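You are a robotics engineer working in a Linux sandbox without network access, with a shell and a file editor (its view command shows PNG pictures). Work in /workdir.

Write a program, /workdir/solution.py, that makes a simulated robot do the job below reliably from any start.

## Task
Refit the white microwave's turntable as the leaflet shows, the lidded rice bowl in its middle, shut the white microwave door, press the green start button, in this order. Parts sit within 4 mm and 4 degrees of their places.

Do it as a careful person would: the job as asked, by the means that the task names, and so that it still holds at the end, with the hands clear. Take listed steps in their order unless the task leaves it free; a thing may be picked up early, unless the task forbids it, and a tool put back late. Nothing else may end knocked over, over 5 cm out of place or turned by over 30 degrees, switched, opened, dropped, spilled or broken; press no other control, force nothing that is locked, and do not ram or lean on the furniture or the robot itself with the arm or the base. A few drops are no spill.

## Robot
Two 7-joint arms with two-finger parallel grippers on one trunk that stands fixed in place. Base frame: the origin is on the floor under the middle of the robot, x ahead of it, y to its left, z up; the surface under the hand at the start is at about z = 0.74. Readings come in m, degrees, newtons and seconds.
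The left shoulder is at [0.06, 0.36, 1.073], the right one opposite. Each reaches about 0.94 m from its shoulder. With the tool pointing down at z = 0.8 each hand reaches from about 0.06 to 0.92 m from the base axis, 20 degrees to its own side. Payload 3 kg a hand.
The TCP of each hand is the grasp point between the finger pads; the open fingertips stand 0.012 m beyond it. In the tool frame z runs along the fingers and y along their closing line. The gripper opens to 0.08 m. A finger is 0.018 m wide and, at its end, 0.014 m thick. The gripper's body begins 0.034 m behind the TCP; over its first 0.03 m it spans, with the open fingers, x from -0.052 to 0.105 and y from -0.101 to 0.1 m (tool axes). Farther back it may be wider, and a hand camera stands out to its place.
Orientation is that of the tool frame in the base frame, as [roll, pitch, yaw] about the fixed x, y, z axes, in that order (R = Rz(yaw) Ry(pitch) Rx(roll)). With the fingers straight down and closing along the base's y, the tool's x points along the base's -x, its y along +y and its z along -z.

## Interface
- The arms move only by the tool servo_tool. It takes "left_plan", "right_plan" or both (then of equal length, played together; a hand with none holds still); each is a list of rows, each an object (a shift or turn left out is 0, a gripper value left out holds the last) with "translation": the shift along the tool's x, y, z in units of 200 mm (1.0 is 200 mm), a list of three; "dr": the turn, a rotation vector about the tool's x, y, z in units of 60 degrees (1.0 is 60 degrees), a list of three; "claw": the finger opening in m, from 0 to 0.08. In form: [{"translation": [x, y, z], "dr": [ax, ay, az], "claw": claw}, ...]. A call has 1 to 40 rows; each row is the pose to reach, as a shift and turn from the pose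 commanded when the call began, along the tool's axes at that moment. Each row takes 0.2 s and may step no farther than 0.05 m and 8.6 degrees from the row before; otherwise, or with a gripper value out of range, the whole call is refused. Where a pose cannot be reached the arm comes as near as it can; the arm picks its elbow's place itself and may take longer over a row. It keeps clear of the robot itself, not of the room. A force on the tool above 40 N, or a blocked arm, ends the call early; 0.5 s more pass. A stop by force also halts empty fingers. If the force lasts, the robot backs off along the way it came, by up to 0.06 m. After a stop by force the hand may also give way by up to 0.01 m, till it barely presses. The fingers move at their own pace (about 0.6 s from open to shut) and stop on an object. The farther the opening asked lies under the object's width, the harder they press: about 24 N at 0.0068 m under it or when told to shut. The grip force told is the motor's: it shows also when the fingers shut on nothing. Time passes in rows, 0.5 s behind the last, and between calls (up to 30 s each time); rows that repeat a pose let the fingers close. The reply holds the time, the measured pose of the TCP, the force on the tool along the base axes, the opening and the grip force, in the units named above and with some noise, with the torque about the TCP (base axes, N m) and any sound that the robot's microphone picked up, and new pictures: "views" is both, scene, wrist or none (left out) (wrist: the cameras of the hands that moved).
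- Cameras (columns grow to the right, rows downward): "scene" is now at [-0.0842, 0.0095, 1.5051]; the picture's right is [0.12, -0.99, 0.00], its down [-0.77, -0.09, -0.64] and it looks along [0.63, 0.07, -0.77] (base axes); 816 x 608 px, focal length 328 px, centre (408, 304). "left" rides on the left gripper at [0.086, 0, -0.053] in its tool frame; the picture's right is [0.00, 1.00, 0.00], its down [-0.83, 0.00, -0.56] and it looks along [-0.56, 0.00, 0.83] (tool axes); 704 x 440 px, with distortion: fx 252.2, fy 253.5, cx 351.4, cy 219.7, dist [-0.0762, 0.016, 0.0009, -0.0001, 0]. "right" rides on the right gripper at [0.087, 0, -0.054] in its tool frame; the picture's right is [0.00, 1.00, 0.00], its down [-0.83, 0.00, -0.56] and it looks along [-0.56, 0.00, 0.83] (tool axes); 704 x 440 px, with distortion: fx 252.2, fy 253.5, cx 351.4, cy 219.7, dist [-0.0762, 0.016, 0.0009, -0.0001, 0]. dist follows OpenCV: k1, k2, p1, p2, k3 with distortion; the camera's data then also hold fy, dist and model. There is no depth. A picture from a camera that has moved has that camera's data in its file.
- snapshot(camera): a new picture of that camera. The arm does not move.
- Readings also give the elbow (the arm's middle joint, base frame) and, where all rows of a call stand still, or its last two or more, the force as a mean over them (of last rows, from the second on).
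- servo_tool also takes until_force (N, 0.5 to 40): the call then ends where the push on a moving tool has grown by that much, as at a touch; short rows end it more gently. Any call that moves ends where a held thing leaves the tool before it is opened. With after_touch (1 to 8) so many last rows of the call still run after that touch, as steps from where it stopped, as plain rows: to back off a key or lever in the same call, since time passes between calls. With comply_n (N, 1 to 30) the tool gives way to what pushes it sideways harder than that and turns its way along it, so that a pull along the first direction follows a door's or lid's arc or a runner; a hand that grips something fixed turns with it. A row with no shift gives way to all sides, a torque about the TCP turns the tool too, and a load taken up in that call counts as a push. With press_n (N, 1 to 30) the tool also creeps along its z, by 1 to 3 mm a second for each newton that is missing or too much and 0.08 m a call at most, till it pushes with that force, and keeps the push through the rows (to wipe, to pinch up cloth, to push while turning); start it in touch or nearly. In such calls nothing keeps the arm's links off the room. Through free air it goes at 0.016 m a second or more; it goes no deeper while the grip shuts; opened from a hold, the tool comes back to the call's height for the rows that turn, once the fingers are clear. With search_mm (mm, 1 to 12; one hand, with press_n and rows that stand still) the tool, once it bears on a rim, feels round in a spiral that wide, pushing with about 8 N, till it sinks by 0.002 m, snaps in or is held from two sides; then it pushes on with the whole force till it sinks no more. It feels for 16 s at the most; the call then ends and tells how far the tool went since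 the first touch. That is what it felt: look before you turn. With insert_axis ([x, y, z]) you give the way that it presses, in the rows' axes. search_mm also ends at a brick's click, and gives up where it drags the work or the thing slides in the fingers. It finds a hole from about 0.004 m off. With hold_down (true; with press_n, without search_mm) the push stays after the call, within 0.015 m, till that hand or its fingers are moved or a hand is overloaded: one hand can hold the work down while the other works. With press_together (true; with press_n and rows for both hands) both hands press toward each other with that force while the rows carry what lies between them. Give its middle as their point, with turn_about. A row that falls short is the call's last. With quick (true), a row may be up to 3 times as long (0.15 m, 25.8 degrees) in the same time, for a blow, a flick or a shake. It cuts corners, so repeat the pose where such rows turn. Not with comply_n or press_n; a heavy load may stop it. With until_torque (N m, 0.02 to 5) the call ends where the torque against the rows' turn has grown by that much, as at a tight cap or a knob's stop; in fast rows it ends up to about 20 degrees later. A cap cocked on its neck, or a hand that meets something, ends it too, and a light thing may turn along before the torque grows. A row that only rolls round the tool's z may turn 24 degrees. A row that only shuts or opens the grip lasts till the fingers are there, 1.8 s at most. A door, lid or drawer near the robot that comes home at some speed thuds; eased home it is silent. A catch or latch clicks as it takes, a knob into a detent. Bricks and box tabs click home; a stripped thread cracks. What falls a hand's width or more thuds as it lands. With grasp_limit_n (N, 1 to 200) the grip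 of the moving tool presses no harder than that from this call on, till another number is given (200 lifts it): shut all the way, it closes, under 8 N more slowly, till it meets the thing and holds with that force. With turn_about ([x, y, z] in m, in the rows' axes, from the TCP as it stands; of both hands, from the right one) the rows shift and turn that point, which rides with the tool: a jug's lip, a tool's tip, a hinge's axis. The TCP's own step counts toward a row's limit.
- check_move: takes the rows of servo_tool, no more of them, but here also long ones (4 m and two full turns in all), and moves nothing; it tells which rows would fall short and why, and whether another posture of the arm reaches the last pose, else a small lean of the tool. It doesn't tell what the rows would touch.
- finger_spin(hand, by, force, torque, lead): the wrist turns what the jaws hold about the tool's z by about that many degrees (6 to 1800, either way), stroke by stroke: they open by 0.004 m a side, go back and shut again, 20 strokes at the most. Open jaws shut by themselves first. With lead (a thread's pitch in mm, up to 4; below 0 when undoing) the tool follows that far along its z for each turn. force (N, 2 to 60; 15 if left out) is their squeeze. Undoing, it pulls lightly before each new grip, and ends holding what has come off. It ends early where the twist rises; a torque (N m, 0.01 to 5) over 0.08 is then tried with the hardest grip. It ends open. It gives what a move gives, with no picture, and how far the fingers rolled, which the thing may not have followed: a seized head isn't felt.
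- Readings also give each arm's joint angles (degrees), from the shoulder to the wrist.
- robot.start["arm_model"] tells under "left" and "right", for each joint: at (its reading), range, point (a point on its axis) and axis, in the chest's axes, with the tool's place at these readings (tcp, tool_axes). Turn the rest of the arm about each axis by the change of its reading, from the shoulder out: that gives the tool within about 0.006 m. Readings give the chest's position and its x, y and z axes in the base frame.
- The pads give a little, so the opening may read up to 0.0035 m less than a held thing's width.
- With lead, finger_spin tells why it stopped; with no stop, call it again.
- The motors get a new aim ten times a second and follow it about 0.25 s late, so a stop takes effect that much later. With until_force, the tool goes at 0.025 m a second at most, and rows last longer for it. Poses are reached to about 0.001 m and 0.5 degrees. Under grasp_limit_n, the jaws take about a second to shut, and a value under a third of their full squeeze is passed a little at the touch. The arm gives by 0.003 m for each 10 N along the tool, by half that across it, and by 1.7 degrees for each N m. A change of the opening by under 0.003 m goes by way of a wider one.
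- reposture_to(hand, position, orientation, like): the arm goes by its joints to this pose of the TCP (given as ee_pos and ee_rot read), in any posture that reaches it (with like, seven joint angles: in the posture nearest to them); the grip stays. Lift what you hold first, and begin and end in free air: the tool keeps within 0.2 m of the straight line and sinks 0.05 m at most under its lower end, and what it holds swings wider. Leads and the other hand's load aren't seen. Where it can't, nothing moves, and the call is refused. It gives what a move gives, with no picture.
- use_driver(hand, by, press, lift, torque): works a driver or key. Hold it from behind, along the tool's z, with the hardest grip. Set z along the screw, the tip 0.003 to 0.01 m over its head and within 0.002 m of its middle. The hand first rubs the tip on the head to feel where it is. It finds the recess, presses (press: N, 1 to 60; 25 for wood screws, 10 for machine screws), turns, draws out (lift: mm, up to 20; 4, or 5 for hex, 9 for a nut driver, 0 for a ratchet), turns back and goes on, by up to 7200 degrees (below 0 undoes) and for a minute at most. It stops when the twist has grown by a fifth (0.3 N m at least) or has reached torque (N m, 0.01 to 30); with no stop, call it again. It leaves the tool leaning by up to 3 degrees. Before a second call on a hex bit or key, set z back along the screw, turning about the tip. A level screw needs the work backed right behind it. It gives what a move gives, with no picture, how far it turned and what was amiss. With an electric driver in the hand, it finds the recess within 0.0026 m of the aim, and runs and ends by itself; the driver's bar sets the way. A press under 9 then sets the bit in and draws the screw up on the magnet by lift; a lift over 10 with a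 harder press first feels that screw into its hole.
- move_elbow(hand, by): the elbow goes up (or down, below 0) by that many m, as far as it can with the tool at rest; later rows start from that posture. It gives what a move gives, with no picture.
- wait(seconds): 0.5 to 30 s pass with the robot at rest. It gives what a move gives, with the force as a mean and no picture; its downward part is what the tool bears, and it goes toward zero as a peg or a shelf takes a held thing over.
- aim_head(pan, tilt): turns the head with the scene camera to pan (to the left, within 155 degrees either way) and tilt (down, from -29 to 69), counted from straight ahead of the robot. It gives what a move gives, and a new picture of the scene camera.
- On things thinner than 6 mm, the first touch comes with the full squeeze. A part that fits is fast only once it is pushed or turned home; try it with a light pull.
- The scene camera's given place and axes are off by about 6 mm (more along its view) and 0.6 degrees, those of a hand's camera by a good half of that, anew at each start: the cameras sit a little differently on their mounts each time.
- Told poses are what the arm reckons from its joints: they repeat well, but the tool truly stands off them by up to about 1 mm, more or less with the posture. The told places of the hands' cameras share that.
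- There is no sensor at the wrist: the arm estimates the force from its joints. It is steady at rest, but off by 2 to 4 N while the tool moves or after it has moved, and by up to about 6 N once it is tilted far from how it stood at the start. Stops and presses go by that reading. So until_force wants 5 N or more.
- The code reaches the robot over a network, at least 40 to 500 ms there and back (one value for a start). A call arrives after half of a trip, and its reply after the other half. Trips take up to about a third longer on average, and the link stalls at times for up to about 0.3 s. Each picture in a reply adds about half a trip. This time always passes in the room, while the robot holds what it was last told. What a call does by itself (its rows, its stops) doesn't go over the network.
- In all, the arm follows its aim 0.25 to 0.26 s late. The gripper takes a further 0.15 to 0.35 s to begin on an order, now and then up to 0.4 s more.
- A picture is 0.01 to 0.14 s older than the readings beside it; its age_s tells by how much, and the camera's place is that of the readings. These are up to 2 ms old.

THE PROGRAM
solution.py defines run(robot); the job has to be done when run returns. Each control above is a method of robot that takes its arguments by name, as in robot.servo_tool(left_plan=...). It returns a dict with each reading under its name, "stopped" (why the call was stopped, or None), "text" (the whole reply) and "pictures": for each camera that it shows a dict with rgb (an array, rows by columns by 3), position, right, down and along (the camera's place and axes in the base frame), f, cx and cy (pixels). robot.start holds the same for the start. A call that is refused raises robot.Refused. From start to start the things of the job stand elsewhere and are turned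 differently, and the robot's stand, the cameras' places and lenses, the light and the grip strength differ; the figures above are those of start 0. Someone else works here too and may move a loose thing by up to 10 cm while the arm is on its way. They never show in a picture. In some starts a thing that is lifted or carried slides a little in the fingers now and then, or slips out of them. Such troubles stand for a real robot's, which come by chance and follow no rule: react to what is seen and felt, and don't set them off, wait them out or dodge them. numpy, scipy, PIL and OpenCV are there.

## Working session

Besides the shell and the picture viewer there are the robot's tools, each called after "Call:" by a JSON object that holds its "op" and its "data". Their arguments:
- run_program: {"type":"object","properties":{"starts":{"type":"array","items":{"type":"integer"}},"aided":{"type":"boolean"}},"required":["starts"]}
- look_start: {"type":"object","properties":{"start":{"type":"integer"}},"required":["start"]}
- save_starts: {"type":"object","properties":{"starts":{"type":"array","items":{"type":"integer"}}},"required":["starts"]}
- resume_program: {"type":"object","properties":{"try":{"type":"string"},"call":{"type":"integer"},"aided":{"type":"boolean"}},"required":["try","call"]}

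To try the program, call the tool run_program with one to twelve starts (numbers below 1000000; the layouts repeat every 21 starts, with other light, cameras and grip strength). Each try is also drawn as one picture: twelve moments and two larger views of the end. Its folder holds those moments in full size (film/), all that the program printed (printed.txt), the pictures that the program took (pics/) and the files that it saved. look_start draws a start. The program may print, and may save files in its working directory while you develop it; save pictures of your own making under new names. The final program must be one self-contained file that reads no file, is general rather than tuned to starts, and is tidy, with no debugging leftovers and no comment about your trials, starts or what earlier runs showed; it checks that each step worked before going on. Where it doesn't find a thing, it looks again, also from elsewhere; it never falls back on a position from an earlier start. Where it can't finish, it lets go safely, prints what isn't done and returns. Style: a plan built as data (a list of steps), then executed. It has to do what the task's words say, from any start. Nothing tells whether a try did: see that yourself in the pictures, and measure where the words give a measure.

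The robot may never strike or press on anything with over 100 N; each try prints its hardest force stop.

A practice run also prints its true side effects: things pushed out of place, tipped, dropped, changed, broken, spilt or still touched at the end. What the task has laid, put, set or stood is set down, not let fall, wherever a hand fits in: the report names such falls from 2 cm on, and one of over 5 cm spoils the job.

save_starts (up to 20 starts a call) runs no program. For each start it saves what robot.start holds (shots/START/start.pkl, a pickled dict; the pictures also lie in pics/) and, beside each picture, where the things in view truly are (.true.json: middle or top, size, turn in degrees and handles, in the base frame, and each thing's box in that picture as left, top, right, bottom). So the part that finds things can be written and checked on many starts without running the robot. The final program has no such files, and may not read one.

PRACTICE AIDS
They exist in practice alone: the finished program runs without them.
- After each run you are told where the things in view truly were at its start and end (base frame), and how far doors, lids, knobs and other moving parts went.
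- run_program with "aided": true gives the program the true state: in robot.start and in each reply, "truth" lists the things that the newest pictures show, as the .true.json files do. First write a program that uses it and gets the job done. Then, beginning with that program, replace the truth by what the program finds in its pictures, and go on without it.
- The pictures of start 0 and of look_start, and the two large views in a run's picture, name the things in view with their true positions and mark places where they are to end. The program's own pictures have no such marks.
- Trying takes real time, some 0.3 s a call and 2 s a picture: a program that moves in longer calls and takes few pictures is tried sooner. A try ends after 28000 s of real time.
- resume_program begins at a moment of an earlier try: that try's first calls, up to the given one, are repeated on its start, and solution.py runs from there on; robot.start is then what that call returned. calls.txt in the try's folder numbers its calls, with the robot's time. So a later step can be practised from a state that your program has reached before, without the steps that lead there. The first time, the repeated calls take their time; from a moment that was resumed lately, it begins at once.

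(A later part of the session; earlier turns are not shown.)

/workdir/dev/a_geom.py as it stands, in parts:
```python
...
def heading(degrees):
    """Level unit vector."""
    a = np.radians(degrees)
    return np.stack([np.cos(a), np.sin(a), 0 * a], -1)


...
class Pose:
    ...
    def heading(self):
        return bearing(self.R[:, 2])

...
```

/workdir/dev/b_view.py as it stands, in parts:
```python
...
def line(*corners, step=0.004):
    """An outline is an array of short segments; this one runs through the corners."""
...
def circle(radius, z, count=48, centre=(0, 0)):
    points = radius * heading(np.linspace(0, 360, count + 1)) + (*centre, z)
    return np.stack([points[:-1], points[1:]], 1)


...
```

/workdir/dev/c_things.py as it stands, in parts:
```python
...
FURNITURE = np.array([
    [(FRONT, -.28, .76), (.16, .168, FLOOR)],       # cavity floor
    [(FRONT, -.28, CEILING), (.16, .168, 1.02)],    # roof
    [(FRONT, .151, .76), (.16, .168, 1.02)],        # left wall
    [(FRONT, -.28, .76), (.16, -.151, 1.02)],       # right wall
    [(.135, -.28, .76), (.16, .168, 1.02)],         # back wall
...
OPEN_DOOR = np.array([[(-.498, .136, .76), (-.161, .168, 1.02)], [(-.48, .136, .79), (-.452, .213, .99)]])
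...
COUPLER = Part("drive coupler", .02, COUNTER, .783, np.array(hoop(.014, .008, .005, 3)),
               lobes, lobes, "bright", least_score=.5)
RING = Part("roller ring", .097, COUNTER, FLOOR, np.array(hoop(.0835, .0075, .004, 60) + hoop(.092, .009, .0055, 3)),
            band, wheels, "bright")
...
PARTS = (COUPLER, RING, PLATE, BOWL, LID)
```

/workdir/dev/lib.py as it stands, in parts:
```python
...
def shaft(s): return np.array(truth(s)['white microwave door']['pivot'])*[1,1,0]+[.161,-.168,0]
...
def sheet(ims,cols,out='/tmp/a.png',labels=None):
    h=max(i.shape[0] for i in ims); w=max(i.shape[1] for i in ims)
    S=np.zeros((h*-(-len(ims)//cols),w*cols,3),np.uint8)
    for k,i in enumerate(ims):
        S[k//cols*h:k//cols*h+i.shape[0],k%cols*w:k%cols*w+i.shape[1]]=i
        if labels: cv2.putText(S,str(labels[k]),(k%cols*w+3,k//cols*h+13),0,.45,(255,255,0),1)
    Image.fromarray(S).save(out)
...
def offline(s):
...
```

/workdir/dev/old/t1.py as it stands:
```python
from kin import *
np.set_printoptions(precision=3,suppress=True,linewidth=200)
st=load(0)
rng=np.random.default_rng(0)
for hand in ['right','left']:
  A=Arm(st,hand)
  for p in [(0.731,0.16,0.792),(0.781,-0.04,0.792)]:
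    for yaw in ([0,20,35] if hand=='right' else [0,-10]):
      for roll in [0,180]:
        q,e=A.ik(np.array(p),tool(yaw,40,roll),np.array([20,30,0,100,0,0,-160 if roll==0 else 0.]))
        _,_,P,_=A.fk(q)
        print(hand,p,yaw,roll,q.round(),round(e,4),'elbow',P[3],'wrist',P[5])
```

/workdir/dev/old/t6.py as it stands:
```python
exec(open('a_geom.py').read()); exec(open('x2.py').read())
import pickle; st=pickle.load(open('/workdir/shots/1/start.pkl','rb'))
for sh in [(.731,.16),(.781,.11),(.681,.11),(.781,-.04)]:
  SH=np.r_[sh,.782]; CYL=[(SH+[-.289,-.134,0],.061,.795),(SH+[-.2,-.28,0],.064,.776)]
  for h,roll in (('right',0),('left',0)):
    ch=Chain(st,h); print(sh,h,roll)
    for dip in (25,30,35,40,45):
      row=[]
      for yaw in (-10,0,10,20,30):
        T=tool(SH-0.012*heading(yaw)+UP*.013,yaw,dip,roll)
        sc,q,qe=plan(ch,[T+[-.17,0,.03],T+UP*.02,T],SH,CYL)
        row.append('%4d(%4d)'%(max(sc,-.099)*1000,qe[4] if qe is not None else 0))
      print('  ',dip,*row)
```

```bash
cd /workdir/dev; for f in z_dev.py x_main.py mk.sh rep.py g.sh s.sh c.sh lib.py t1.py t5.py t6.py v.py; do echo "=== $f"; cat $f; done; cat ../layouts.txt | head -60
```

```text
=== z_dev.py


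import pickle, time, traceback, base64, sys
np.set_printoptions(precision=4, suppress=True, linewidth=200)
META = []; TRUTH = {}; NCALL = [0]; VERBOSE = [True]
_call, _look = Cell.call, Arm.look
LOG = open('log.txt', 'w', buffering=1); _print = print
def log(*a): _print(*a, file=LOG)
def print(*a): log(*a); _print(*a)
def call(self, control, **kw):
    NCALL[0] += 1
    try:
        rep = _call(self, control, **kw)
    except Trouble as t:
        log('  #%d REFUSED' % NCALL[0], t); raise
    for t in rep.get('truth') or []: TRUTH[t['name']] = dict(t, call=NCALL[0])
    h = kw.get('hand') or ('left' if 'left_plan' in kw else 'right' if 'right_plan' in kw else None)
    if h:
        a = getattr(self, h); P = a.pose; z = P.R[:, 2]
        extra = {k: v for k, v in rep.items() if not k.startswith(('left', 'right', 'chest', 'head', 'stopped in', 'stops so')) and k not in ('t', 'text', 'pictures', 'truth', 'taken') and v}
        log('  #%d %s %s t%.0f' % (NCALL[0], h[0], control[:4], rep['t']), P.p, 'h%.0f d%.0f' % (np.degrees(np.arctan2(z[1], z[0])), P.dip),
              'F', a.read('wrist_force').round(1), 'o%.4f g%.0f' % (a.opening, a.read('grip_force')), 'q', a.posture.round().astype(int).tolist(),
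              ('off %.0f' % np.abs(a.posture - kw['like']).max()) if 'like' in kw else '', extra or '')
    return rep
def look(self):
    v = _look(self); c = self.cell
    META.append(dict(call=NCALL[0], hand=self.name, camera=(v.camera.p, v.camera.R), base=(c.base.p, c.base.R), tool=(self.pose.p, self.pose.R), opening=self.opening,
                     by=[sys._getframe(k).f_code.co_name for k in (1, 2)], load=self.load and self.load.name, hold=self.load and (self.hold.p, self.hold.R),
                     truth={k: t for k, t in TRUTH.items() if t['call'] == NCALL[0]}))
    pickle.dump(META, open('meta.pkl', 'wb'))
    return v
Cell.call, Arm.look = call, look
NAMES = {COUPLER: ('drive coupler', .006), RING: ('roller ring', .007), PLATE: ('small glass turntable', .004), BOWL: ('bowl of lemon rice', .0275), LID: ('splatter lid', .018)}
def true_pose(cell, part):
    n, h = NAMES[part]; t = TRUTH[n]; yaw = t['yaw'] + 90
    off = {COUPLER: .004, RING: .0052}.get(part, 0)
    return cell.base * level(np.array(t['centre']) - UP * h - off * heading(yaw), yaw)
def save_state(cell, tag, step=0):
    pr = lambda P: P and (P.p, P.R)
    st = dict(step=step, call=NCALL[0], readings={k: v for k, v in cell.readings.items() if k not in ('pictures', 'text', 'truth')}, base=pr(cell.base), truth=TRUTH,
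              places={p.name: pr(P) for p, P in cell.places.items()}, arms=[(pr(a.mount_error), a.load and a.load.name, pr(a.hold)) for a in cell.arms])
    pickle.dump(st, open('state_%s.pkl' % tag, 'wb')); log('STATE', tag, 'call', NCALL[0], 't', cell.readings['t'], frame_err(cell) if tag == '0' else '')
def make_cell(robot):
    for t in robot.start.get('truth') or []: TRUTH[t['name']] = dict(t, call=0)
    if not STATE: return Cell(robot)
    st = pickle.loads(base64.b64decode(STATE)); TRUTH.update(st['truth']); NCALL[0] = st['call']
    class R: start = st['readings']
    cell = Cell(R); cell.robot = robot; cell.stand_at(Pose(*st['base'])); by = {p.name: p for p in PARTS}
    cell.places = {by[n]: Pose(*P) for n, P in st['places'].items()}
    for a, (m, l, h) in zip(cell.arms, st['arms']): a.mount_error, a.load, a.hold = Pose(*m), by.get(l), h and Pose(*h)
    return cell
def err(cell, part, P):
    t = TRUTH.get(NAMES[part][0])
    if not t: return ''
    T = true_pose(cell, part)
    h = UP * NAMES[part][1]
    return 'ERR %s %.0f true %s yaw %.0f tilt %s%s' % (((P.apply(h) - T.apply(h)) * 1e3).round(1), wrap(P.yaw - T.yaw, 120), T.p.round(3), T.yaw, t['tilt'], '' if t['call'] == NCALL[0] else ' (old)')
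def frame_err(cell):
    return TRUTH and ((cell.base.apply(np.array(TRUTH['white microwave door']['pivot']) * (1, 1, 0) + (.161, -.168, 0)) * 1e3).round(1), round(cell.base.yaw, 2))
def begin(robot):
    cell = make_cell(robot)
    if not STATE:
        withdraw_hands(cell)
        for a in cell.arms: calibrate_camera(a)
        find_microwave(cell)
        log('frame', frame_err(cell))
        save_state(cell, 'begin')
    return cell
def show(cell,a,tag,parts=None):
    v=a.look()
    for p in parts or (PLATE,):
        t=TRUTH[NAMES[p][0]]; c=cell.base.apply(t['centre']); d=turn(UP,-a.pose.heading)@(c-a.pose.p)
        if t['call']==NCALL[0]: log(tag,p.name[-5:],c.round(4),'yaw',t['yaw']+90,'tilt',t['tilt'],t['foot_top_z'],'rel',(d*1e3).round(1),'o %.4f'%a.opening,'F',a.read('wrist_force').round(1),'T',a.read('wrist_torque').round(2))
    return v
def pin(cell): cell.stand_at(Pose(-(np.array(TRUTH['white microwave door']['pivot'])*(1,1,0)+(.161,-.168,0))))
=== x_main.py
def run(robot):
    cell=make_cell(robot); t0=time.time(); first=pickle.loads(base64.b64decode(STATE)).get('step',FIRST) if STATE else 0
    for n,step in list(enumerate(PLAN))[first:LAST]:
        log('==',step.title)
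        if not carry_out(cell,step): print('NOT DONE',step.title); return
        save_state(cell,str(n),n+1)
    print('DONE real %.0f s'%(time.time()-t0))
FIRST=0; LAST=99
_choose=Planner.choose
def choose(self):
    t0=time.process_time(); T=_choose(self); G=self.place*T.grip.pose
    log('trip',T.arm.name,'h%.0f d%.0f'%(G.heading,G.dip),'w',T.grip.width,'drag',T.drag[:2],'to',T.goal.p.round(3),round(T.goal.yaw),'cost %.1f'%T.cost,'%.0fs'%(time.process_time()-t0)); return T
Planner.choose=choose
=== mk.sh
#!/bin/bash
# mk.sh experiment.py [state.pkl]
cd /workdir/dev; cat [a-h]_*.py z_dev.py $1 > ../solution.py
if [ -n "$2" ]; then echo "STATE='$(base64 -w0 ../runs/$2)'" >> ../solution.py; else echo "STATE=None" >> ../solution.py; fi
cd /tmp; python3 -c "exec(open(\"/workdir/solution.py\").read())"
=== rep.py
#!/usr/bin/env python3
"""stdin: blocks '@@ file' / old / '==>' / new"""
import sys,re
for block in re.split(r'^@@ ',sys.stdin.read(),flags=re.M)[1:]:
    f,rest=block.split('\n',1); old,new=re.split(r'^==>\n',rest,flags=re.M); old,new=old[:-1],new[:-1]
    f='/workdir/dev/'+f.strip(); s=open(f).read()
    if s.count(old)!=1: print('FAILED',s.count(old),f,old[:70]); continue
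    open(f,'w').write(s.replace(old,new) if new else s.replace(old+'\n','') if old+'\n' in s else s.replace(old,''))
=== g.sh
#!/bin/bash
# g.sh run [pattern] : compact log
grep -v '^  #\|^survey' /workdir/runs/$1/log.txt | grep -E "${2:-.}" | sed 's/  */ /g; s/\[ /[/g; s/ \]/]/g; s/\([[ -]\)0\./\1./g' | uniq | cut -c1-${W:-150}
=== s.sh
#!/bin/bash
# s.sh run 'step words' [pattern]: one step's log
sed -n "/^== .*$2/,/^STATE/p" /workdir/runs/$1/log.txt | grep -v '^survey' | grep -E "${3:-^[^ ]|^   }" | sed 's/q \[[^]]*\]//; s/  */ /g; s/\[ /[/g; s/ \]/]/g; s/\([[ -]\)0\./\1./g; s/; the commanded pose[^"'"'"']*//' | awk '/^ ring \[.*coupler/{print prev, $0; prev=""; next}{if(prev)print prev; prev=$0}END{print prev}' | uniq | cut -c1-${W:-165}
=== c.sh
#!/bin/bash
# c.sh from to [n-th last run] : call lines
d=$(ls -d /workdir/runs/*/ | tail -${3:-1} | head -1); [ -d /workdir/runs/$3 -a -n "$3" ] && d=/workdir/runs/$3
grep '^  #' $d/log.txt | awk -v a=$1 -v b=$2 '{n=substr($1,2)+0; if(n>=a&&n<=b)print}' | sed 's/q \[[^]]*\]//; s/  */ /g' | cut -c1-${W:-150}
=== lib.py
import sys,os,json,glob,pickle,re
from PIL import Image
D='/workdir/dev/'
exec(''.join(open(f).read() for f in sorted(glob.glob(D+'[a-h]_*.py'))))
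np.set_printoptions(precision=4,suppress=True,linewidth=200)
def load(s): return pickle.load(open(f'/workdir/shots/{s}/start.pkl','rb'))
def truth(s):
    o={}
    for f in glob.glob(f'/workdir/shots/{s%21}/pics/*.true.json'):
        for t in json.load(open(f))['things']: o[t['name']]=t
    return o
def shaft(s): return np.array(truth(s)['white microwave door']['pivot'])*[1,1,0]+[.161,-.168,0]
def pic(f):
    f=f.replace('.png',''); d=json.load(open(f+'.json')); d['rgb']=np.array(Image.open(f+'.png').convert('RGB')); return d
def campose(d): return Pose.from_axes(d['position'],[d['right'],d['down'],d['along']])
def toolpose(st,h): return Pose(st[h+'_ee_pos'],Rotation.from_euler('xyz',st[h+'_ee_rot'],degrees=True).as_matrix())
def draw(view,items,zoom=3,pad=25,gamma=.8,size=None):
    pts=[view.project(p.apply(o)).mean(1) for o,p in items]
    H,W=view.rgb.shape[:2]
    lo=np.clip(pts[0].min(0)-pad,0,[W-20,H-20]).astype(int); hi=np.clip(pts[0].max(0)+pad,lo+20,[W,H]).astype(int)
    if size: zoom=min(size[0]/(hi-lo)[0],size[1]/(hi-lo)[1])
    im=view.rgb[lo[1]:hi[1],lo[0]:hi[0]]; im=(255*np.clip(im/np.percentile(im,99.8),0,1)**gamma).astype(np.uint8)
    im=cv2.resize(im,None,fx=zoom,fy=zoom,interpolation=cv2.INTER_CUBIC)
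    for P,c in zip(pts,[(255,0,0),(0,255,0),(0,0,255),(255,0,255),(0,255,255),(255,255,0)]*3):
        for u in (P-lo+.5)*zoom-.5:
            if np.abs(u).max()<5000: cv2.circle(im,(int(round(u[0])),int(round(u[1]))),1,c,-1)
    return im
def ortho(view,o,a,b,na,nb,res):
    P=np.array(o)+np.arange(na)[None,:,None]*res*np.array(a)+np.arange(nb)[:,None,None]*res*np.array(b)
    return cv2.remap(view.rgb,view.project(P),None,cv2.INTER_CUBIC).clip(0,255).astype(np.uint8)
def sheet(ims,cols,out='/tmp/a.png',labels=None):
    h=max(i.shape[0] for i in ims); w=max(i.shape[1] for i in ims)
    S=np.zeros((h*-(-len(ims)//cols),w*cols,3),np.uint8)
    for k,i in enumerate(ims):
        S[k//cols*h:k//cols*h+i.shape[0],k%cols*w:k%cols*w+i.shape[1]]=i
        if labels: cv2.putText(S,str(labels[k]),(k%cols*w+3,k//cols*h+13),0,.45,(255,255,0),1)
    Image.fromarray(S).save(out)
def views(run):
    run=glob.glob('/workdir/runs/'+run)[0]; M=pickle.load(open(run+'/meta.pkl','rb'))
    fs=[f for f in sorted(glob.glob(run+'/pics/*.png'),key=lambda f:int(os.path.basename(f).split('_')[0])) if not os.path.basename(f).startswith('000')][-len(M):]
    out=[]
    for m,f in zip(M,fs):
        assert m['hand'] in f
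        d=pic(f); v=View(d,Pose(*m['camera']),scr(Pose(*m['tool']),m['opening'])); v.m=m; v.tool=Pose(*m['tool']); v.base=Pose(*m['base']); v.told=campose(d); v.call=m['call']; v.d=d; v.start=int(run.split('start')[-1].split('_')[0]); out.append(v)
    return out
NAMES={COUPLER:('drive coupler',.006),RING:('roller ring',.007),PLATE:('small glass turntable',.004),BOWL:('bowl of lemon rice',.0275),LID:('splatter lid',.018)}
def recal(run):
    """views in the true room frame, mounts fitted anew"""
    V=views(run); E={}
    for v in V:
        h=v.m['hand']; T=v.base.inverse()*v.tool; v.camera=T.inverse()*v.told
        if h not in E:
            sp=(.012,.001); E[h]=search(v,pad_outline(v.m['opening']),Pose([0,0,0]),grid(x=sp,y=sp,z=sp),(.003,.003,.004,.4,.4,.4),blur=2.0,tries=2)[0].inverse()
        v.base=Pose(-shaft(v.start)); v.tool=v.base*T; v.camera=v.tool*E[h]*v.camera; v.screens=scr(v.tool,v.m['opening'])
    return V
def true_pose(v,part):
    n,h=NAMES[part]; t=v.m['truth'].get(n)
    if t is None: return None
    yaw=t['yaw']+90; off={COUPLER:.004,RING:.0052}.get(part,0)
    return v.base*level(np.array(t['centre'])-UP*h-off*heading(yaw),yaw)
def cached():
    out=[]
    for r,L in pickle.load(open('/tmp/A.pkl','rb')).items():
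        for d,p,R,m,tp,tR,s in L:
            v=View(d,Pose(p,R),scr(Pose(tp,tR),m['opening'])); v.m=m; v.tool=Pose(tp,tR); v.start=s; v.base=Pose(-shaft(s)); v.call=m['call']; out.append(v)
    return out
def offline(s):
    class R: start=load(s%21)
    c=Cell(R); c.stand_at(Pose(-shaft(s))); T=truth(s)
    class V: m={'truth':T}; base=c.base
    for p in PARTS:
        P=true_pose(V,p)
        if P: c.places[p]=P
    for a in c.arms:
        c.readings[a.name+'_joint angles']=PARKED
    return c
def hd(P):
    z=P.R[:,2]; return 'h%.0f d%.0f'%(np.degrees(np.arctan2(z[1],z[0])),np.degrees(np.arcsin(-z[2])))
def worst(ob,balls,way):
    way=dense(way,.012); B=carried(balls,np.array([k.p for k in way]),np.array([k.R for k in way]))
    g=ob.gap(B[:,:,None]); i,j=np.unravel_index(g.argmin(),g.shape); return '%.1fmm ball %s at %s'%(g.min()*1e3,balls[j].round(3),B[i,j,:3].round(3))
def armlimit(arm,way,ob):
    room,q=arm.plan(way,ob)
    if q is None: return 'no plan'
    Q=q[None]; g=(9,); sl=(99,)
    for k,P in enumerate(dense(way)):
        Q,_=arm.chain.approach(Q,P,3); L=arm.chain.links(Q)[0]; G=ob.gap(L[:,None]); S=np.minimum(Q[0]-arm.chain.low,arm.chain.high-Q[0])
        if G.min()<g[0]: g=(round(float(G.min()),3),int(G.argmin()),L[G.argmin(),:3].round(2),k)
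        if S.min()<sl[0]: sl=(round(float(S.min()),1),'j%d'%(S.argmin()+1),k,Q[0].round())
    return room.round(3),g,sl,len(dense(way))
def scr(T,o): return Obstacles(np.concatenate([FURNITURE,OPEN_DOOR]),np.empty((0,4)),placed(finger_balls(o+.01)+(0,0,0,.002),T))
def deaths(arm,way,ob,n=6):
    Q=arm.chain.postures(way[-1]); W=dense(way[::-1]); out=[]
    for k,P in enumerate(W):
        if not len(Q): break
        Q,m=arm.chain.approach(Q,P,2); L=arm.chain.links(Q); G=ob.gap(L[:,:,None]); S=np.minimum(Q-arm.chain.low,arm.chain.high-Q)
        dead=(G.min(1)<0)|(S.min(1)<-1)|(m>.01)
        for i in np.where(dead)[0]: out.append('   %d/%d %s q%s %s'%(k,len(W),P.p.round(2),Q[i].round().astype(int).tolist(),'link %d %s'%(G[i].argmin(),L[i,G[i].argmin(),:3].round(2)) if G[i].min()<0 else 'j%d'%(S[i].argmin()+1) if S[i].min()<-1 else 'miss'))
        Q=Q[~dead]
    print(arm.name,'alive',len(Q),'of',len(Q)+len(out)); print('\n'.join(out[-n:]))
=== t1.py
from lib import *
import time
cls=eval(sys.argv[1])
for s in (eval(sys.argv[2]) if len(sys.argv)>2 else range(21)):
    c=offline(s); t0=time.time()
    if cls.part not in c.places: print(s,'no truth'); continue
    py=c.places[PLATE].yaw
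    for p in PARTS[:PARTS.index(cls.part)]: c.places[p]=level((0,0,p.seat),round(py+25,-1) if p is COUPLER else 0)
    for k in range(3):
        t=cls(c); P=c.places[t.part]
        try:
            T=t.choose(); way=t.way(T,P); print(s if k==0 else '   ',P.p[:2].round(3),round(P.yaw),T.arm.name,'pick',hd(way[2]),'under' if way[2].R[2,0]<0 else '','w',T.grip.width,'drag',T.drag[:2].round(2),'to',T.goal.p[:2].round(2),round(T.goal.yaw),hd(way[-3]),'cost %.1f'%T.cost,[round(float(T.arm.plan(l,t.around)[0]),3) for l in [way]],'gap %.1f %.1f'%(1e3*t.around.gap_along(HAND_BALLS,way[:3]),1e3*t.around.gap_along(HAND_BALLS,dense(way[-5:]))),'%.0fs'%(time.time()-t0))
        except Trouble as e: print(s,P.p[:2],round(P.yaw),'NONE'); break
        if T.goal.p[0]>FRONT: break
        c.places[t.part]=T.goal
=== t5.py
from lib import *
cls=eval(sys.argv[1])
for s in eval(sys.argv[2]):
    c=offline(s)
    for p in PARTS[:PARTS.index(cls.part)]: c.places[p]=level((0,0,p.seat))
    t=cls(c); P=t.place; print(s,P.p)
    F=sorted(((*t.fetching(g,P,t.drags),g) for g in t.grips),key=lambda f:f[0])
    for cost,drag,g in F[:8]:
        if cost<np.inf:
            w=t.approach(g,P)+t.lift(g,P,drag); print('  fetch %.1f'%cost,drag,hd(P*g.pose),'under' if (P*g.pose).R[2,0]<0 else '',[round(float(a.plan(w,t.around)[0]),3) for a in c.arms])
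    if len(sys.argv)>3:
        g=[g for g in t.grips if g.enters and abs(g.pose.heading)<1][0]
        print('  seats',[(round(S.yaw),round(float(k),1),[round(1e3*float(a.plan(t.descent(g,S),t.around)[0])) for a in c.arms]) for k,S in t.seatings(g)])
=== t6.py
from lib import *
cls=eval(sys.argv[1])
for s in eval(sys.argv[2]):
    c=offline(s); py=c.places[PLATE].yaw
    for p in PARTS[:PARTS.index(cls.part)]: c.places[p]=level((0,0,p.seat),round(py+25,-1) if p is COUPLER else 0)
    t=cls(c); P=t.place; print(s,P.p,shaft(s))
    seatings = {g: seats for g in t.grips if g.enters and (seats := list(t.seatings(g)))}
    T=t.direct_trips(P,seatings,t.drags); out=[]
    for k,trip in enumerate(T[:40]):
        g=trip.grip; x=t.crowding([t.lift(g,P,trip.drag)[-1],t.descent(g,trip.goal)[0]],g,True); W=t.way(trip,P)
        out.append('%d:%.0f>%.0f c%.0f x%.0f %s'%(k,W[2].heading,W[-3].heading,trip.cost,x,[round(1e3*float(a.plan(W,t.around)[0])) for a in c.arms if a.name in t.hands]))
    print(len(T),'; '.join(out))
    if len(sys.argv)>3:
        for a in c.arms:
            if a.name in t.hands: deaths(a,t.way(T[int(sys.argv[3])],P),t.around,4)
=== v.py
from lib import *
V={v.call:v for v in views(sys.argv[1]+'*')}
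ks=[int(k) for k in sys.argv[2].split(',')]; ks=[list(V)[k] if k<0 else k for k in ks]
ims=[]
for k in ks:
    v=V[k]; items=[(p.outline(v,true_pose(v,p)),true_pose(v,p)) for p in PARTS if true_pose(v,p)] if len(sys.argv)>3 else []
    ims.append(draw(v,items or [(circle(.001,0),Pose([0,0,0]))],zoom=1,pad=5000))
sheet(ims,2,labels=ks)
== 0 [0.6052, 0.295, 1.1216] [0.539, -0.182, 1.061] [-0.0, 0.0, 1.0729] [6.8, 50.4] 328.0 252.2
    roller ring [0.498, 0.214, 0.747] [0.175, 0.183, 0.014] -86.0 [0.74, 0.754]    
    small glass turntable [0.643, -0.276, 0.784] [0.245, 0.245, 0.022] -85.0 [0.773, 0.795]    
    bowl of lemon rice [0.442, 0.026, 0.767] [0.121, 0.121, 0.055] -90.0 [0.74, 0.795]    
    splatter lid [0.525, -0.112, 0.758] [0.128, 0.128, 0.036] -85.0 [0.74, 0.776]    
    drive coupler [0.513, 0.175, 0.746] [0.035, 0.032, 0.012] -93.0 [0.74, 0.752]    
    white microwave door [0.402, 0.315, 0.89]    [[0.265, 0.364, 0.89]] [0.57, 0.328, 0.88] [0.0, 0.0, -1.0] 90.0
    green start button [0.566, -0.085, 0.812]    [[0.562, -0.085, 0.812]]  [1.0, 0.0, 0.0] -0.0
    white microwave time dial [0.559, -0.063, 0.89]    [[0.556, -0.063, 0.89]] [0.568, -0.063, 0.89] [1.0, 0.0, 0.0] 0.0
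    turntable leaflet [0.717, 0.105, 1.153] [0.42, 0.193, 0.265] -90.0 [1.02, 1.285]    
    red stop button [0.566, -0.041, 0.812]    [[0.562, -0.041, 0.812]]  [1.0, 0.0, 0.0] -0.0
    drying stand [0.643, -0.276, 0.76] [0.122, 0.124, 0.04] -85.0 [0.74, 0.78]    
== 1 [0.6053, 0.2498, 1.1225] [0.5962, -0.2311, 1.1131] [0.0, 0.0001, 1.0729] [6.0, 50.2] 334.5 252.2
    roller ring [0.495, 0.232, 0.747] [0.175, 0.183, 0.014] -84.0 [0.74, 0.754]    
    small glass turntable [0.638, -0.291, 0.784] [0.245, 0.245, 0.022] -93.0 [0.773, 0.795]    
    bowl of lemon rice [0.442, 0.026, 0.767] [0.121, 0.121, 0.055] -90.0 [0.74, 0.795]    
    splatter lid [0.544, -0.112, 0.758] [0.128, 0.128, 0.036] -93.0 [0.74, 0.776]    
    drive coupler [0.533, 0.124, 0.746] [0.035, 0.032, 0.012] -86.0 [0.74, 0.752]    
    white microwave door [0.402, 0.315, 0.89]    [[0.265, 0.364, 0.89]] [0.57, 0.328, 0.88] [0.0, 0.0, -1.0] 90.0
    green start button [0.566, -0.085, 0.812]    [[0.562, -0.085, 0.812]]  [1.0, 0.0, 0.0] -0.0
    turntable leaflet [0.766, 0.098, 1.153] [0.42, 0.193, 0.265] -93.0 [1.02, 1.285]    
    white microwave time dial [0.559, -0.063, 0.89]    [[0.556, -0.063, 0.89]] [0.568, -0.063, 0.89] [1.0, 0.0, 0.0] 0.0
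    red stop button [0.566, -0.041, 0.812]    [[0.562, -0.041, 0.812]]  [1.0, 0.0, 0.0] -0.0
    drying stand [0.638, -0.291, 0.76] [0.122, 0.124, 0.04] -93.0 [0.74, 0.78]    
== 2 [0.4943, 0.2625, 1.1168] [0.4869, -0.1872, 1.0368] [-0.0002, 0.0, 1.0731] [-1.7, 50.1] 332.5 252.2
    roller ring [0.539, 0.183, 0.747] [0.175, 0.183, 0.014] -85.0 [0.74, 0.754]    
    small glass turntable [0.673, -0.325, 0.784] [0.245, 0.245, 0.022] -84.0 [0.773, 0.795]    
    bowl of lemon rice [0.492, -0.024, 0.767] [0.121, 0.121, 0.055] -90.0 [0.74, 0.795]    
    splatter lid [0.553, -0.163, 0.758] [0.128, 0.128, 0.036] -84.0 [0.74, 0.776]    
    drive coupler [0.559, 0.186, 0.746] [0.035, 0.032, 0.012] -98.0 [0.74, 0.752]    
    white microwave door [0.452, 0.265, 0.89]    [[0.315, 0.314, 0.89]] [0.62, 0.278, 0.88] [0.0, 0.0, -1.0] 90.0
    green start button [0.616, -0.135, 0.812]    [[0.612, -0.135, 0.812]]  [1.0, 0.0, 0.0] -0.0
    white microwave time dial [0.609, -0.113, 0.89]    [[0.606, -0.113, 0.89]] [0.618, -0.113, 0.89] [1.0, 0.0, 0.0] 0.0
    red stop button [0.616, -0.091, 0.812]    [[0.612, -0.091, 0.812]]  [1.0, 0.0, 0.0] -0.0
    turntable leaflet [0.792, 0.049, 1.153] [0.42, 0.193, 0.265] -91.0 [1.02, 1.285]    
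    drying stand [0.673, -0.325, 0.76] [0.122, 0.124, 0.04] -84.0 [0.74, 0.78]    
== 3 [0.614, 0.253, 1.0677] [0.5603, -0.2195, 1.0531] [0.0001, 0.0001, 1.073] [1.6, 48.7] 423.4 252.2
    roller ring [0.524, 0.179, 0.747] [0.175, 0.183, 0.014] -78.0 [0.74, 0.754]    
    small glass turntable [0.67, -0.351, 0.784] [0.245, 0.245, 0.022] -97.0 [0.773, 0.795]    
    bowl of lemon rice [0.492, -0.024, 0.767] [0.121, 0.121, 0.055] -90.0 [0.74, 0.795]    
    splatter lid [0.589, -0.165, 0.758] [0.128, 0.128, 0.036] -97.0 [0.74, 0.776]    
    drive coupler [0.613, 0.028, 0.746] [0.035, 0.032, 0.012] -92.0 [0.74, 0.752]    
    white microwave door [0.452, 0.265, 0.89]    [[0.315, 0.314, 0.89]] [0.62, 0.278, 0.88] [0.0, 0.0, -1.0] 90.0
    green start button [0.616, -0.135, 0.812]    [[0.612, -0.135, 0.812]]  [1.0, 0.0, 0.0] -0.0
    white microwave time dial [0.609, -0.113, 0.89]    [[0.606, -0.113, 0.89]] [0.618, -0.113, 0.89] [1.0, 0.0, 0.0] 0.0
    turntable leaflet [0.767, 0.055, 1.153] [0.42, 0.193, 0.265] -90.0 [1.02, 1.285]    
    red stop button [0.616, -0.091, 0.812]    [[0.612, -0.091, 0.812]]  [1.0, 0.0, 0.0] -0.0
    drying stand [0.67, -0.351, 0.76] [0.122, 0.124, 0.04] -97.0 [0.74, 0.78]    
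== 4 [0.4638, 0.1424, 1.0254] [0.4934, -0.2636, 1.0643] [-0.0001, 0.0001, 1.073] [-0.8, 50.4] 402.8 252.2
    roller ring [0.552, 0.161, 0.747] [0.175, 0.183, 0.014] -84.0 [0.74, 0.754]    
    small glass turntable [0.658, -0.345, 0.784] [0.245, 0.245, 0.022] -93.0 [0.773, 0.795]    
    bowl of lemon rice [0.492, -0.024, 0.767] [0.121, 0.121, 0.055] -90.0 [0.74, 0.795]    
    splatter lid [0.564, -0.166, 0.758] [0.128, 0.128, 0.036] -93.0 [0.74, 0.776]    
    drive coupler [0.602, 0.0, 0.746] [0.035, 0.032, 0.012] -73.0 [0.74, 0.752]    
    white microwave door [0.452, 0.265, 0.89]    [[0.315, 0.314, 0.89]] [0.62, 0.278, 0.88] [0.0, 0.0, -1.0] 90.0
    green start button [0.616, -0.135, 0.812]    [[0.612, -0.135, 0.812]]  [1.0, 0.0, 0.0] -0.0
    white microwave time dial [0.609, -0.113, 0.89]    [[0.606, -0.113, 0.89]] [0.618, -0.113, 0.89] [1.0, 0.0, 0.0] 0.0
    turntable leaflet [0.769, 0.049, 1.153] [0.42, 0.193, 0.265] -92.0 [1.02, 1.285]    
    red stop button [0.616, -0.091, 0.812]    [[0.612, -0.091, 0.812]]  [1.0, 0.0, 0.0] -0.0
    drying stand [0.658, -0.345, 0.76] [0.122, 0.124, 0.04] -93.0 [0.74, 0.78]    
```

View /workdir/start0/pics/000_scene.png

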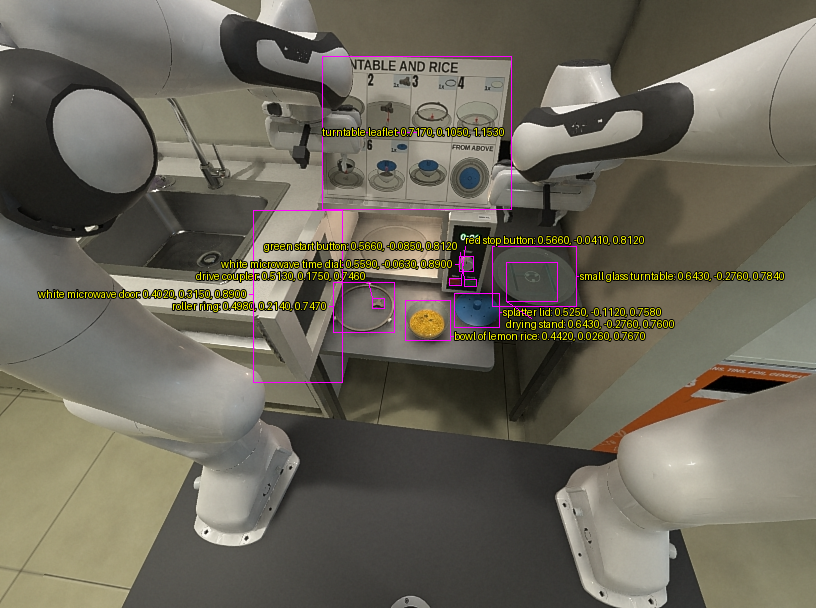

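```bash
cd /workdir; nproc; free -g; ls runs | tail -12; ls runs/038_start1 | head -30; cd dev; cat > /tmp/lay.py <<'E'
import sys; sys.path.insert(0,'/workdir/dev')
from lib import *
ims=[]
for s in range(21):
    c=offline(s); im=np.full((330,480,3),255,np.uint8); k=500
    px=lambda p:(int((0.3-p[1])*k),int((0.16-p[0])*k))
    for b in list(FURNITURE[[0,5,6]])+list(OPEN_DOOR)+list(FURNITURE[-3:]): cv2.rectangle(im,px(b[0]),px(b[1]),(120,120,120),1)
    for p,col in zip(PARTS,[(0,0,0),(90,90,90),(0,160,120),(200,160,0),(0,0,255)]):
        if p in c.places:
            P=c.places[p]; cv2.circle(im,px(P.p),int(p.radius*k*(.87 if p is RING else 1)),col,1)
            if p in (COUPLER,RING):
                for a in (0,120,240): cv2.line(im,px(P.p+(0 if p is COUPLER else .083)*heading(P.yaw+a)),px(P.p+p.radius*heading(P.yaw+a)),col,2)
    cv2.putText(im,'%d %s'%(s,shaft(s)[:2].round(2)),(200,40),0,.6,(255,0,0),2)
    ims.append(im[:300,40:440])
sheet(ims,5,'/tmp/lay.png')
E
python3 /tmp/lay.py
```

```text
2
               total        used        free      shared  buff/cache   available
Mem:               3           0           3           0           0           3
Swap:              0           0           0
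033_start19
033_start5
033_start8
034_start3
035_start3
036_start3
037_start0
037_start1
038_start1
038_start12
038_start2
038_start5
calls.txt
film
film.png
log.txt
meta.pkl
pics
printed.txt
solution.py
state_0.pkl
state_1.pkl
state_2.pkl
state_3.pkl
state_4.pkl
state_5.pkl
state_6.pkl
state_7.pkl
```

View /tmp/lay.png

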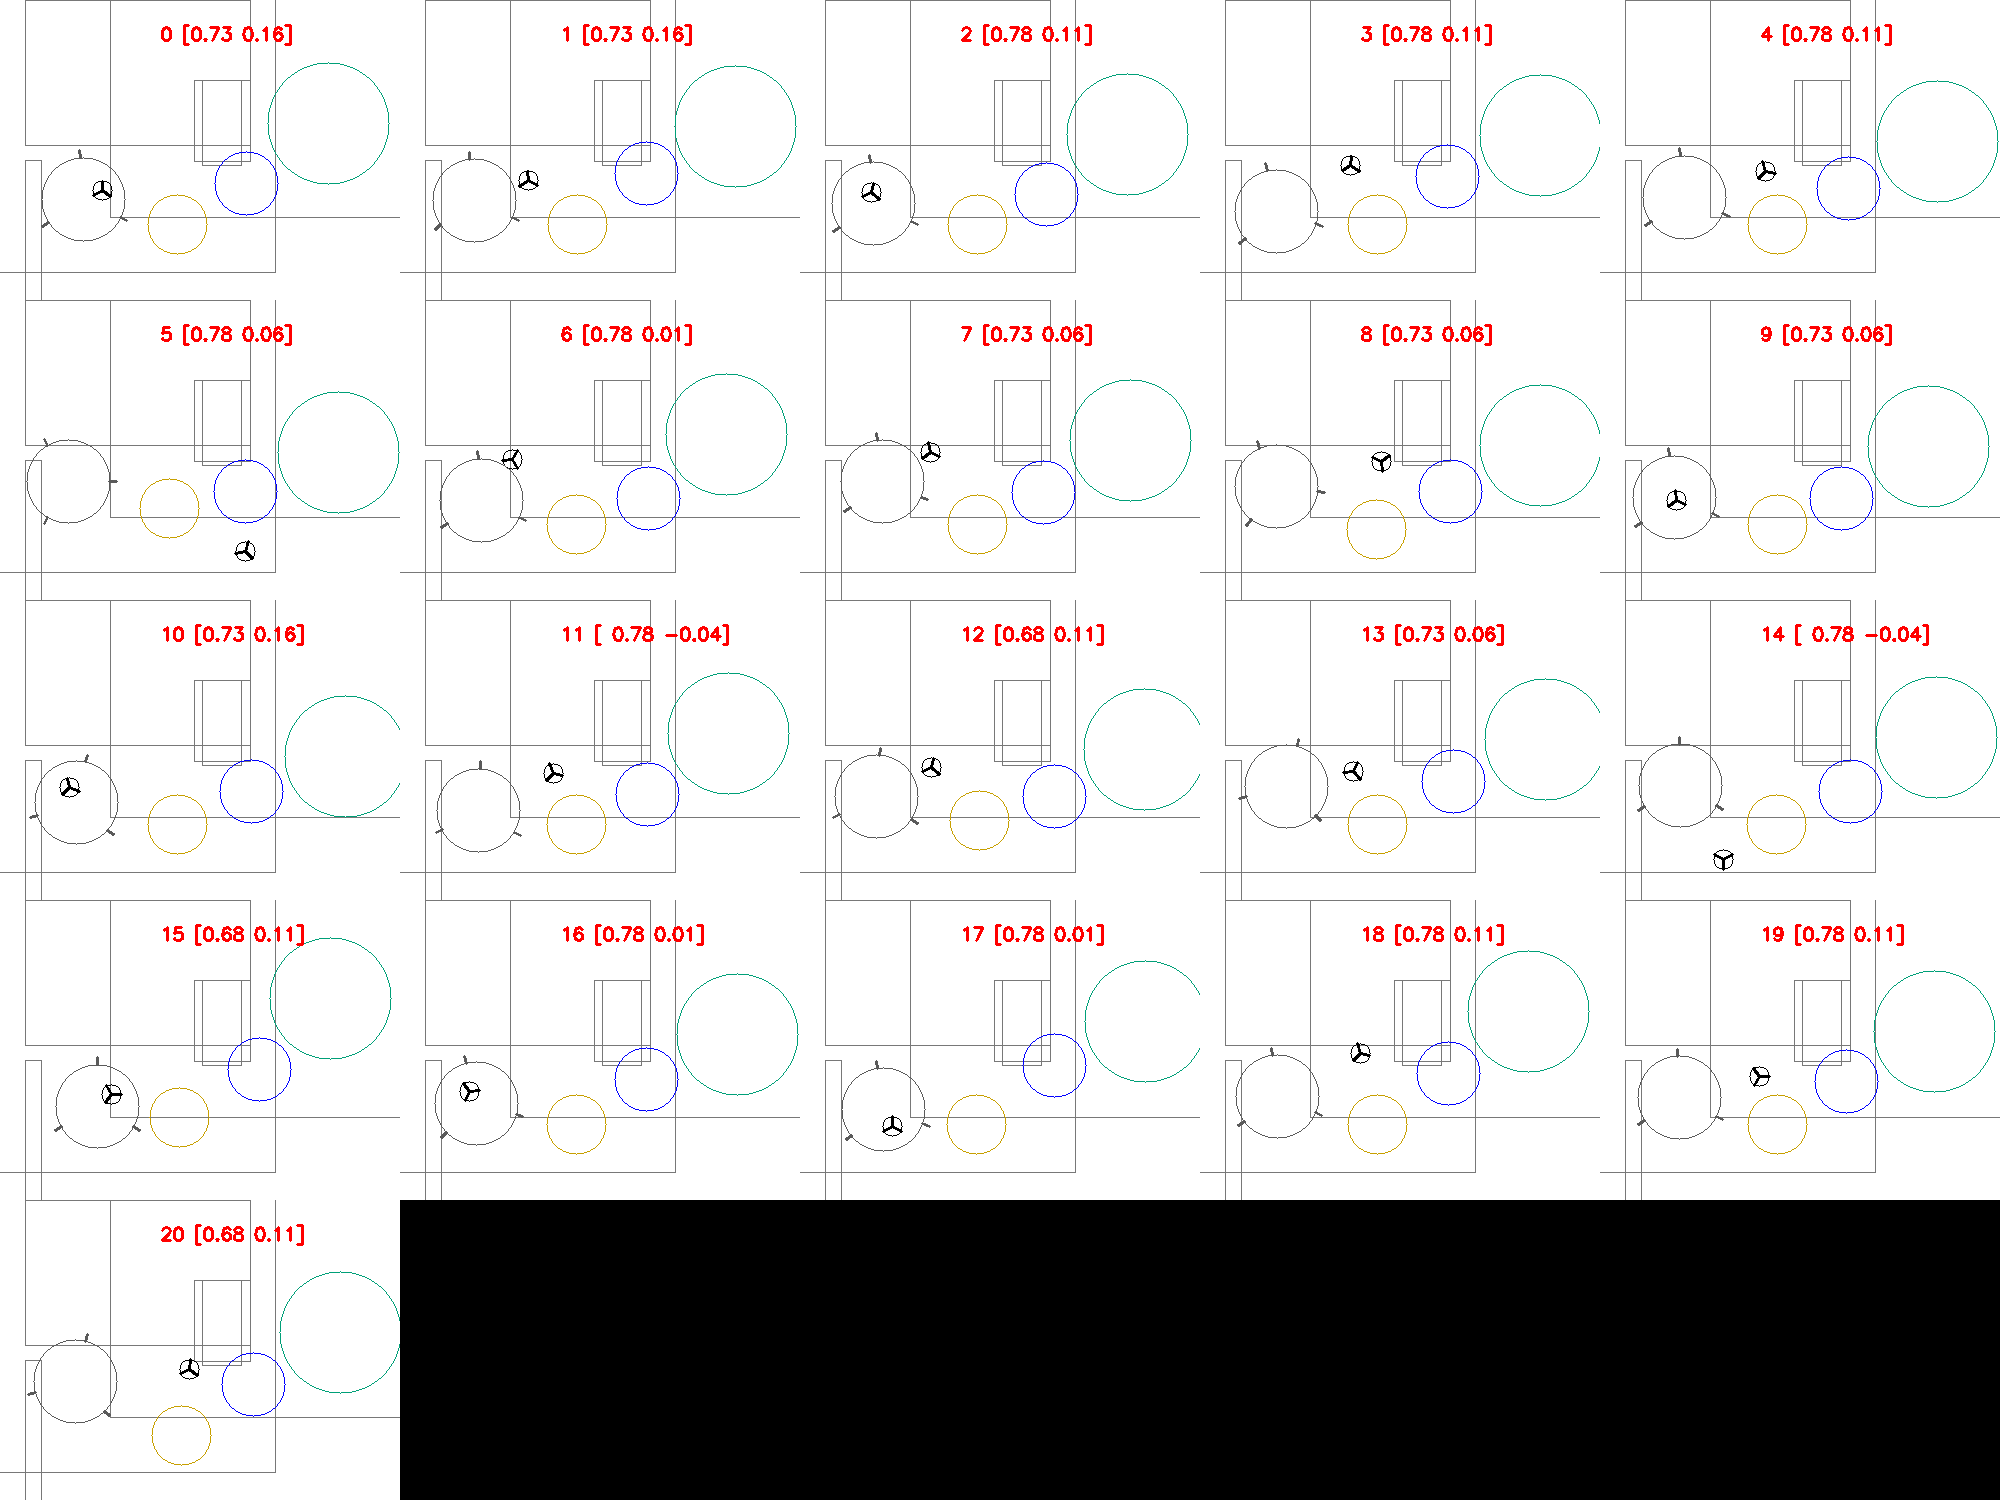

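```bash
cd /workdir/dev; export OMP_NUM_THREADS=1 OPENBLAS_NUM_THREADS=1; (python3 t1.py CouplerTransfer > /tmp/tc.txt 2>&1 &) ; python3 t1.py PlateTransfer 2>&1 | cut -c1-150; python3 t6.py PlateTransfer [11,14,6,17] 0; sleep 120; cat /tmp/tc.txt | sed 's/  */ /g' | cut -c1-160
```

```text
0 [-0.088 -0.436] 5 right pick h-27 d30  w 0.008 drag [0. 0.] to [0. 0.] 32 h-0 d35 cost 2.7 [0.031] gap 6.1 11.7 0s
1 [-0.093 -0.451] -3 right pick h-23 d30  w 0.008 drag [0. 0.] to [0. 0.] 20 h0 d35 cost 2.6 [0.03] gap 6.1 11.7 0s
2 [-0.108 -0.435] 6 right pick h-26 d30  w 0.008 drag [0. 0.] to [0. 0.] 32 h-0 d35 cost 2.7 [0.03] gap 6.1 11.7 0s
3 [-0.111 -0.461] -7 right pick h-27 d30  w 0.008 drag [0. 0.] to [0. 0.] 20 h0 d35 cost 2.6 [0.03] gap 6.1 11.7 0s
4 [-0.123 -0.455] -3 right pick h-15 d30  w 0.008 drag [0. 0.] to [0. 0.] 12 h0 d35 cost 2.2 [0.018] gap 9.2 11.7 0s
5 [-0.144 -0.457] -8 right pick h-24 d30  w 0.008 drag [0. 0.] to [0. 0.] 16 h-0 d35 cost 0.9 [0.021] gap 16.2 11.7 0s
6 [-0.109 -0.433] 8 right pick h-24 d30  w 0.008 drag [0. 0.] to [0. 0.] 32 h-0 d35 cost 9.3 [0.002] gap 6.1 11.7 1s
7 [-0.121 -0.441] 0 right pick h-20 d30  w 0.008 drag [0. 0.] to [0. 0.] 20 h0 d35 cost 2.5 [0.018] gap 6.5 11.7 0s
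8 [-0.131 -0.46 ] -4 right pick h-20 d30  w 0.008 drag [0. 0.] to [0. 0.] 16 h-0 d35 cost 1.5 [0.015] gap 10.7 11.7 0s
9 [-0.133 -0.436] 0 right pick h-20 d30  w 0.008 drag [0. 0.] to [0. 0.] 20 h0 d35 cost 1.1 [0.016] gap 12.0 11.7 0s
10 [-0.152 -0.471] -10 right pick h-18 d30  w 0.008 drag [0. 0.] to [0. 0.] 8 h-0 d35 cost 3.1 [0.017] gap 29.2 11.7 0s
11 [-0.107 -0.437] 6 NONE
12 [-0.139 -0.469] -3 right pick h-23 d30  w 0.008 drag [0. 0.] to [0. 0.] 20 h0 d35 cost 3.4 [0.009] gap 13.5 11.7 1s
13 [-0.118 -0.47 ] -6 right pick h-22 d30  w 0.008 drag [0. 0.] to [0. 0.] 16 h-0 d35 cost 4.2 [0.018] gap 6.1 11.7 0s
14 [-0.115 -0.452] 2 right pick h-30 d30  w 0.008 drag [0. 0.] to [0. 0.] 32 h-0 d35 cost 7.7 [0.004] gap 6.1 11.7 1s
15 [-0.036 -0.441] 14 right pick h-18 d30  w 0.008 drag [0. 0.] to [0. 0.] 32 h-0 d35 cost 3.3 [0.022] gap 6.1 11.7 0s
16 [-0.109 -0.454] -5 right pick h-33 d30  w 0.008 drag [0. 0.] to [0. 0.] 28 h-0 d35 cost 4.3 [0.012] gap 6.1 11.7 1s
17 [-0.082 -0.47 ] -4 right pick h-28 d30  w 0.008 drag [0. 0.] to [0. 0.] 24 h0 d35 cost 11.4 [0.003] gap 6.1 11.7 1s
18 [-0.063 -0.437] 7 right pick h-25 d30  w 0.008 drag [0. 0.] to [0. 0.] 32 h-0 d35 cost 2.7 [0.03] gap 6.1 11.7 0s
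19 [-0.102 -0.448] -1 right pick h-21 d30  w 0.008 drag [0. 0.] to [0. 0.] 20 h0 d35 cost 2.6 [0.03] gap 6.1 11.7 0s
20 [-0.104 -0.461] 0 right pick h-24 d30  w 0.008 drag [0. 0.] to [0. 0.] 24 h0 d35 cost 2.8 [0.017] gap 6.1 11.7 1s
11 [-0.107 -0.437  0.78 ] [ 0.781 -0.04   0.   ]
6 0:-26>-0 c3 x0 [0]; 1:-22>-0 c3 x0 [0]; 2:-18>0 c3 x0 [0]; 3:-14>0 c4 x0 [0]; 4:-10>-0 c5 x0 [0]; 5:-6>0 c6 x0 [0]
right alive 0 of 43
   10/65 [-0.11  0.    0.86] q[-12, 58, 48, 118, -166, 87, 48] j5
   51/65 [-0.18 -0.4   0.92] q[-62, 31, 56, 150, -166, 86, 63] j5
   51/65 [-0.18 -0.4   0.92] q[-64, 32, 57, 151, -167, 86, 62] j5
   60/65 [-0.18 -0.4   0.81] q[55, 44, -53, 132, -161, 28, 121] j7
14 [-0.115 -0.452  0.78 ] [ 0.781 -0.04   0.   ]
6 0:-30>-0 c3 x0 [4]; 1:-26>-0 c3 x0 [0]; 2:-22>0 c3 x0 [0]; 3:-18>0 c4 x0 [0]; 4:-14>-0 c4 x0 [0]; 5:-10>0 c5 x0 [0]
right alive 1 of 43
   9/65 [-0.11  0.    0.85] q[159, -66, -123, 118, -169, 83, 39] j5
   10/65 [-0.11  0.    0.86] q[-12, 58, 48, 118, -166, 87, 48] j5
   52/65 [-0.19 -0.41  0.9 ] q[-62, 36, 54, 150, -165, 91, 61] j5
   53/65 [-0.19 -0.41  0.88] q[-58, 38, 51, 149, -166, 93, 62] j5
6 [-0.109 -0.433  0.78 ] [0.781 0.01  0.   ]
6 0:-24>-0 c3 x0 [2]; 1:-20>-0 c3 x0 [0]; 2:-16>0 c3 x0 [0]; 3:-12>0 c4 x0 [0]; 4:-8>-0 c5 x0 [0]; 5:-4>0 c6 x0 [0]
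right alive 1 of 49
   7/66 [-0.1   0.    0.84] q[75, 74, -37, 95, 67, -34, -88] j6
   7/66 [-0.1   0.    0.84] q[88, 84, -54, 102, 58, -22, -62] link 12 [-0.32 -0.05  0.83]
   8/66 [-0.11  0.    0.84] q[78, 79, -41, 93, 70, -37, -85] j6
   55/66 [-0.19 -0.4   0.87] q[-48, 39, 47, 149, -166, 95, 63] j5
17 [-0.082 -0.47   0.78 ] [0.781 0.01  0.   ]
6 0:-20>-0 c3 x1 [0]; 1:-16>0 c3 x0 [0]; 2:-24>0 c4 x2 [0]; 3:-12>-0 c4 x0 [0]; 4:-28>0 c4 x3 [3]; 5:-8>-0 c5 x0 [0]
right alive 0 of 49
   7/68 [-0.1   0.    0.84] q[88, 84, -54, 102, 58, -22, -62] link 12 [-0.32 -0.05  0.83]
   8/68 [-0.11  0.    0.84] q[78, 79, -41, 93, 70, -37, -85] j6
   53/68 [-0.18 -0.43  0.92] q[-57, 29, 53, 150, -166, 84, 65] j5
   54/68 [-0.16 -0.44  0.92] q[-48, 25, 43, 147, -168, 79, 71] j5
```

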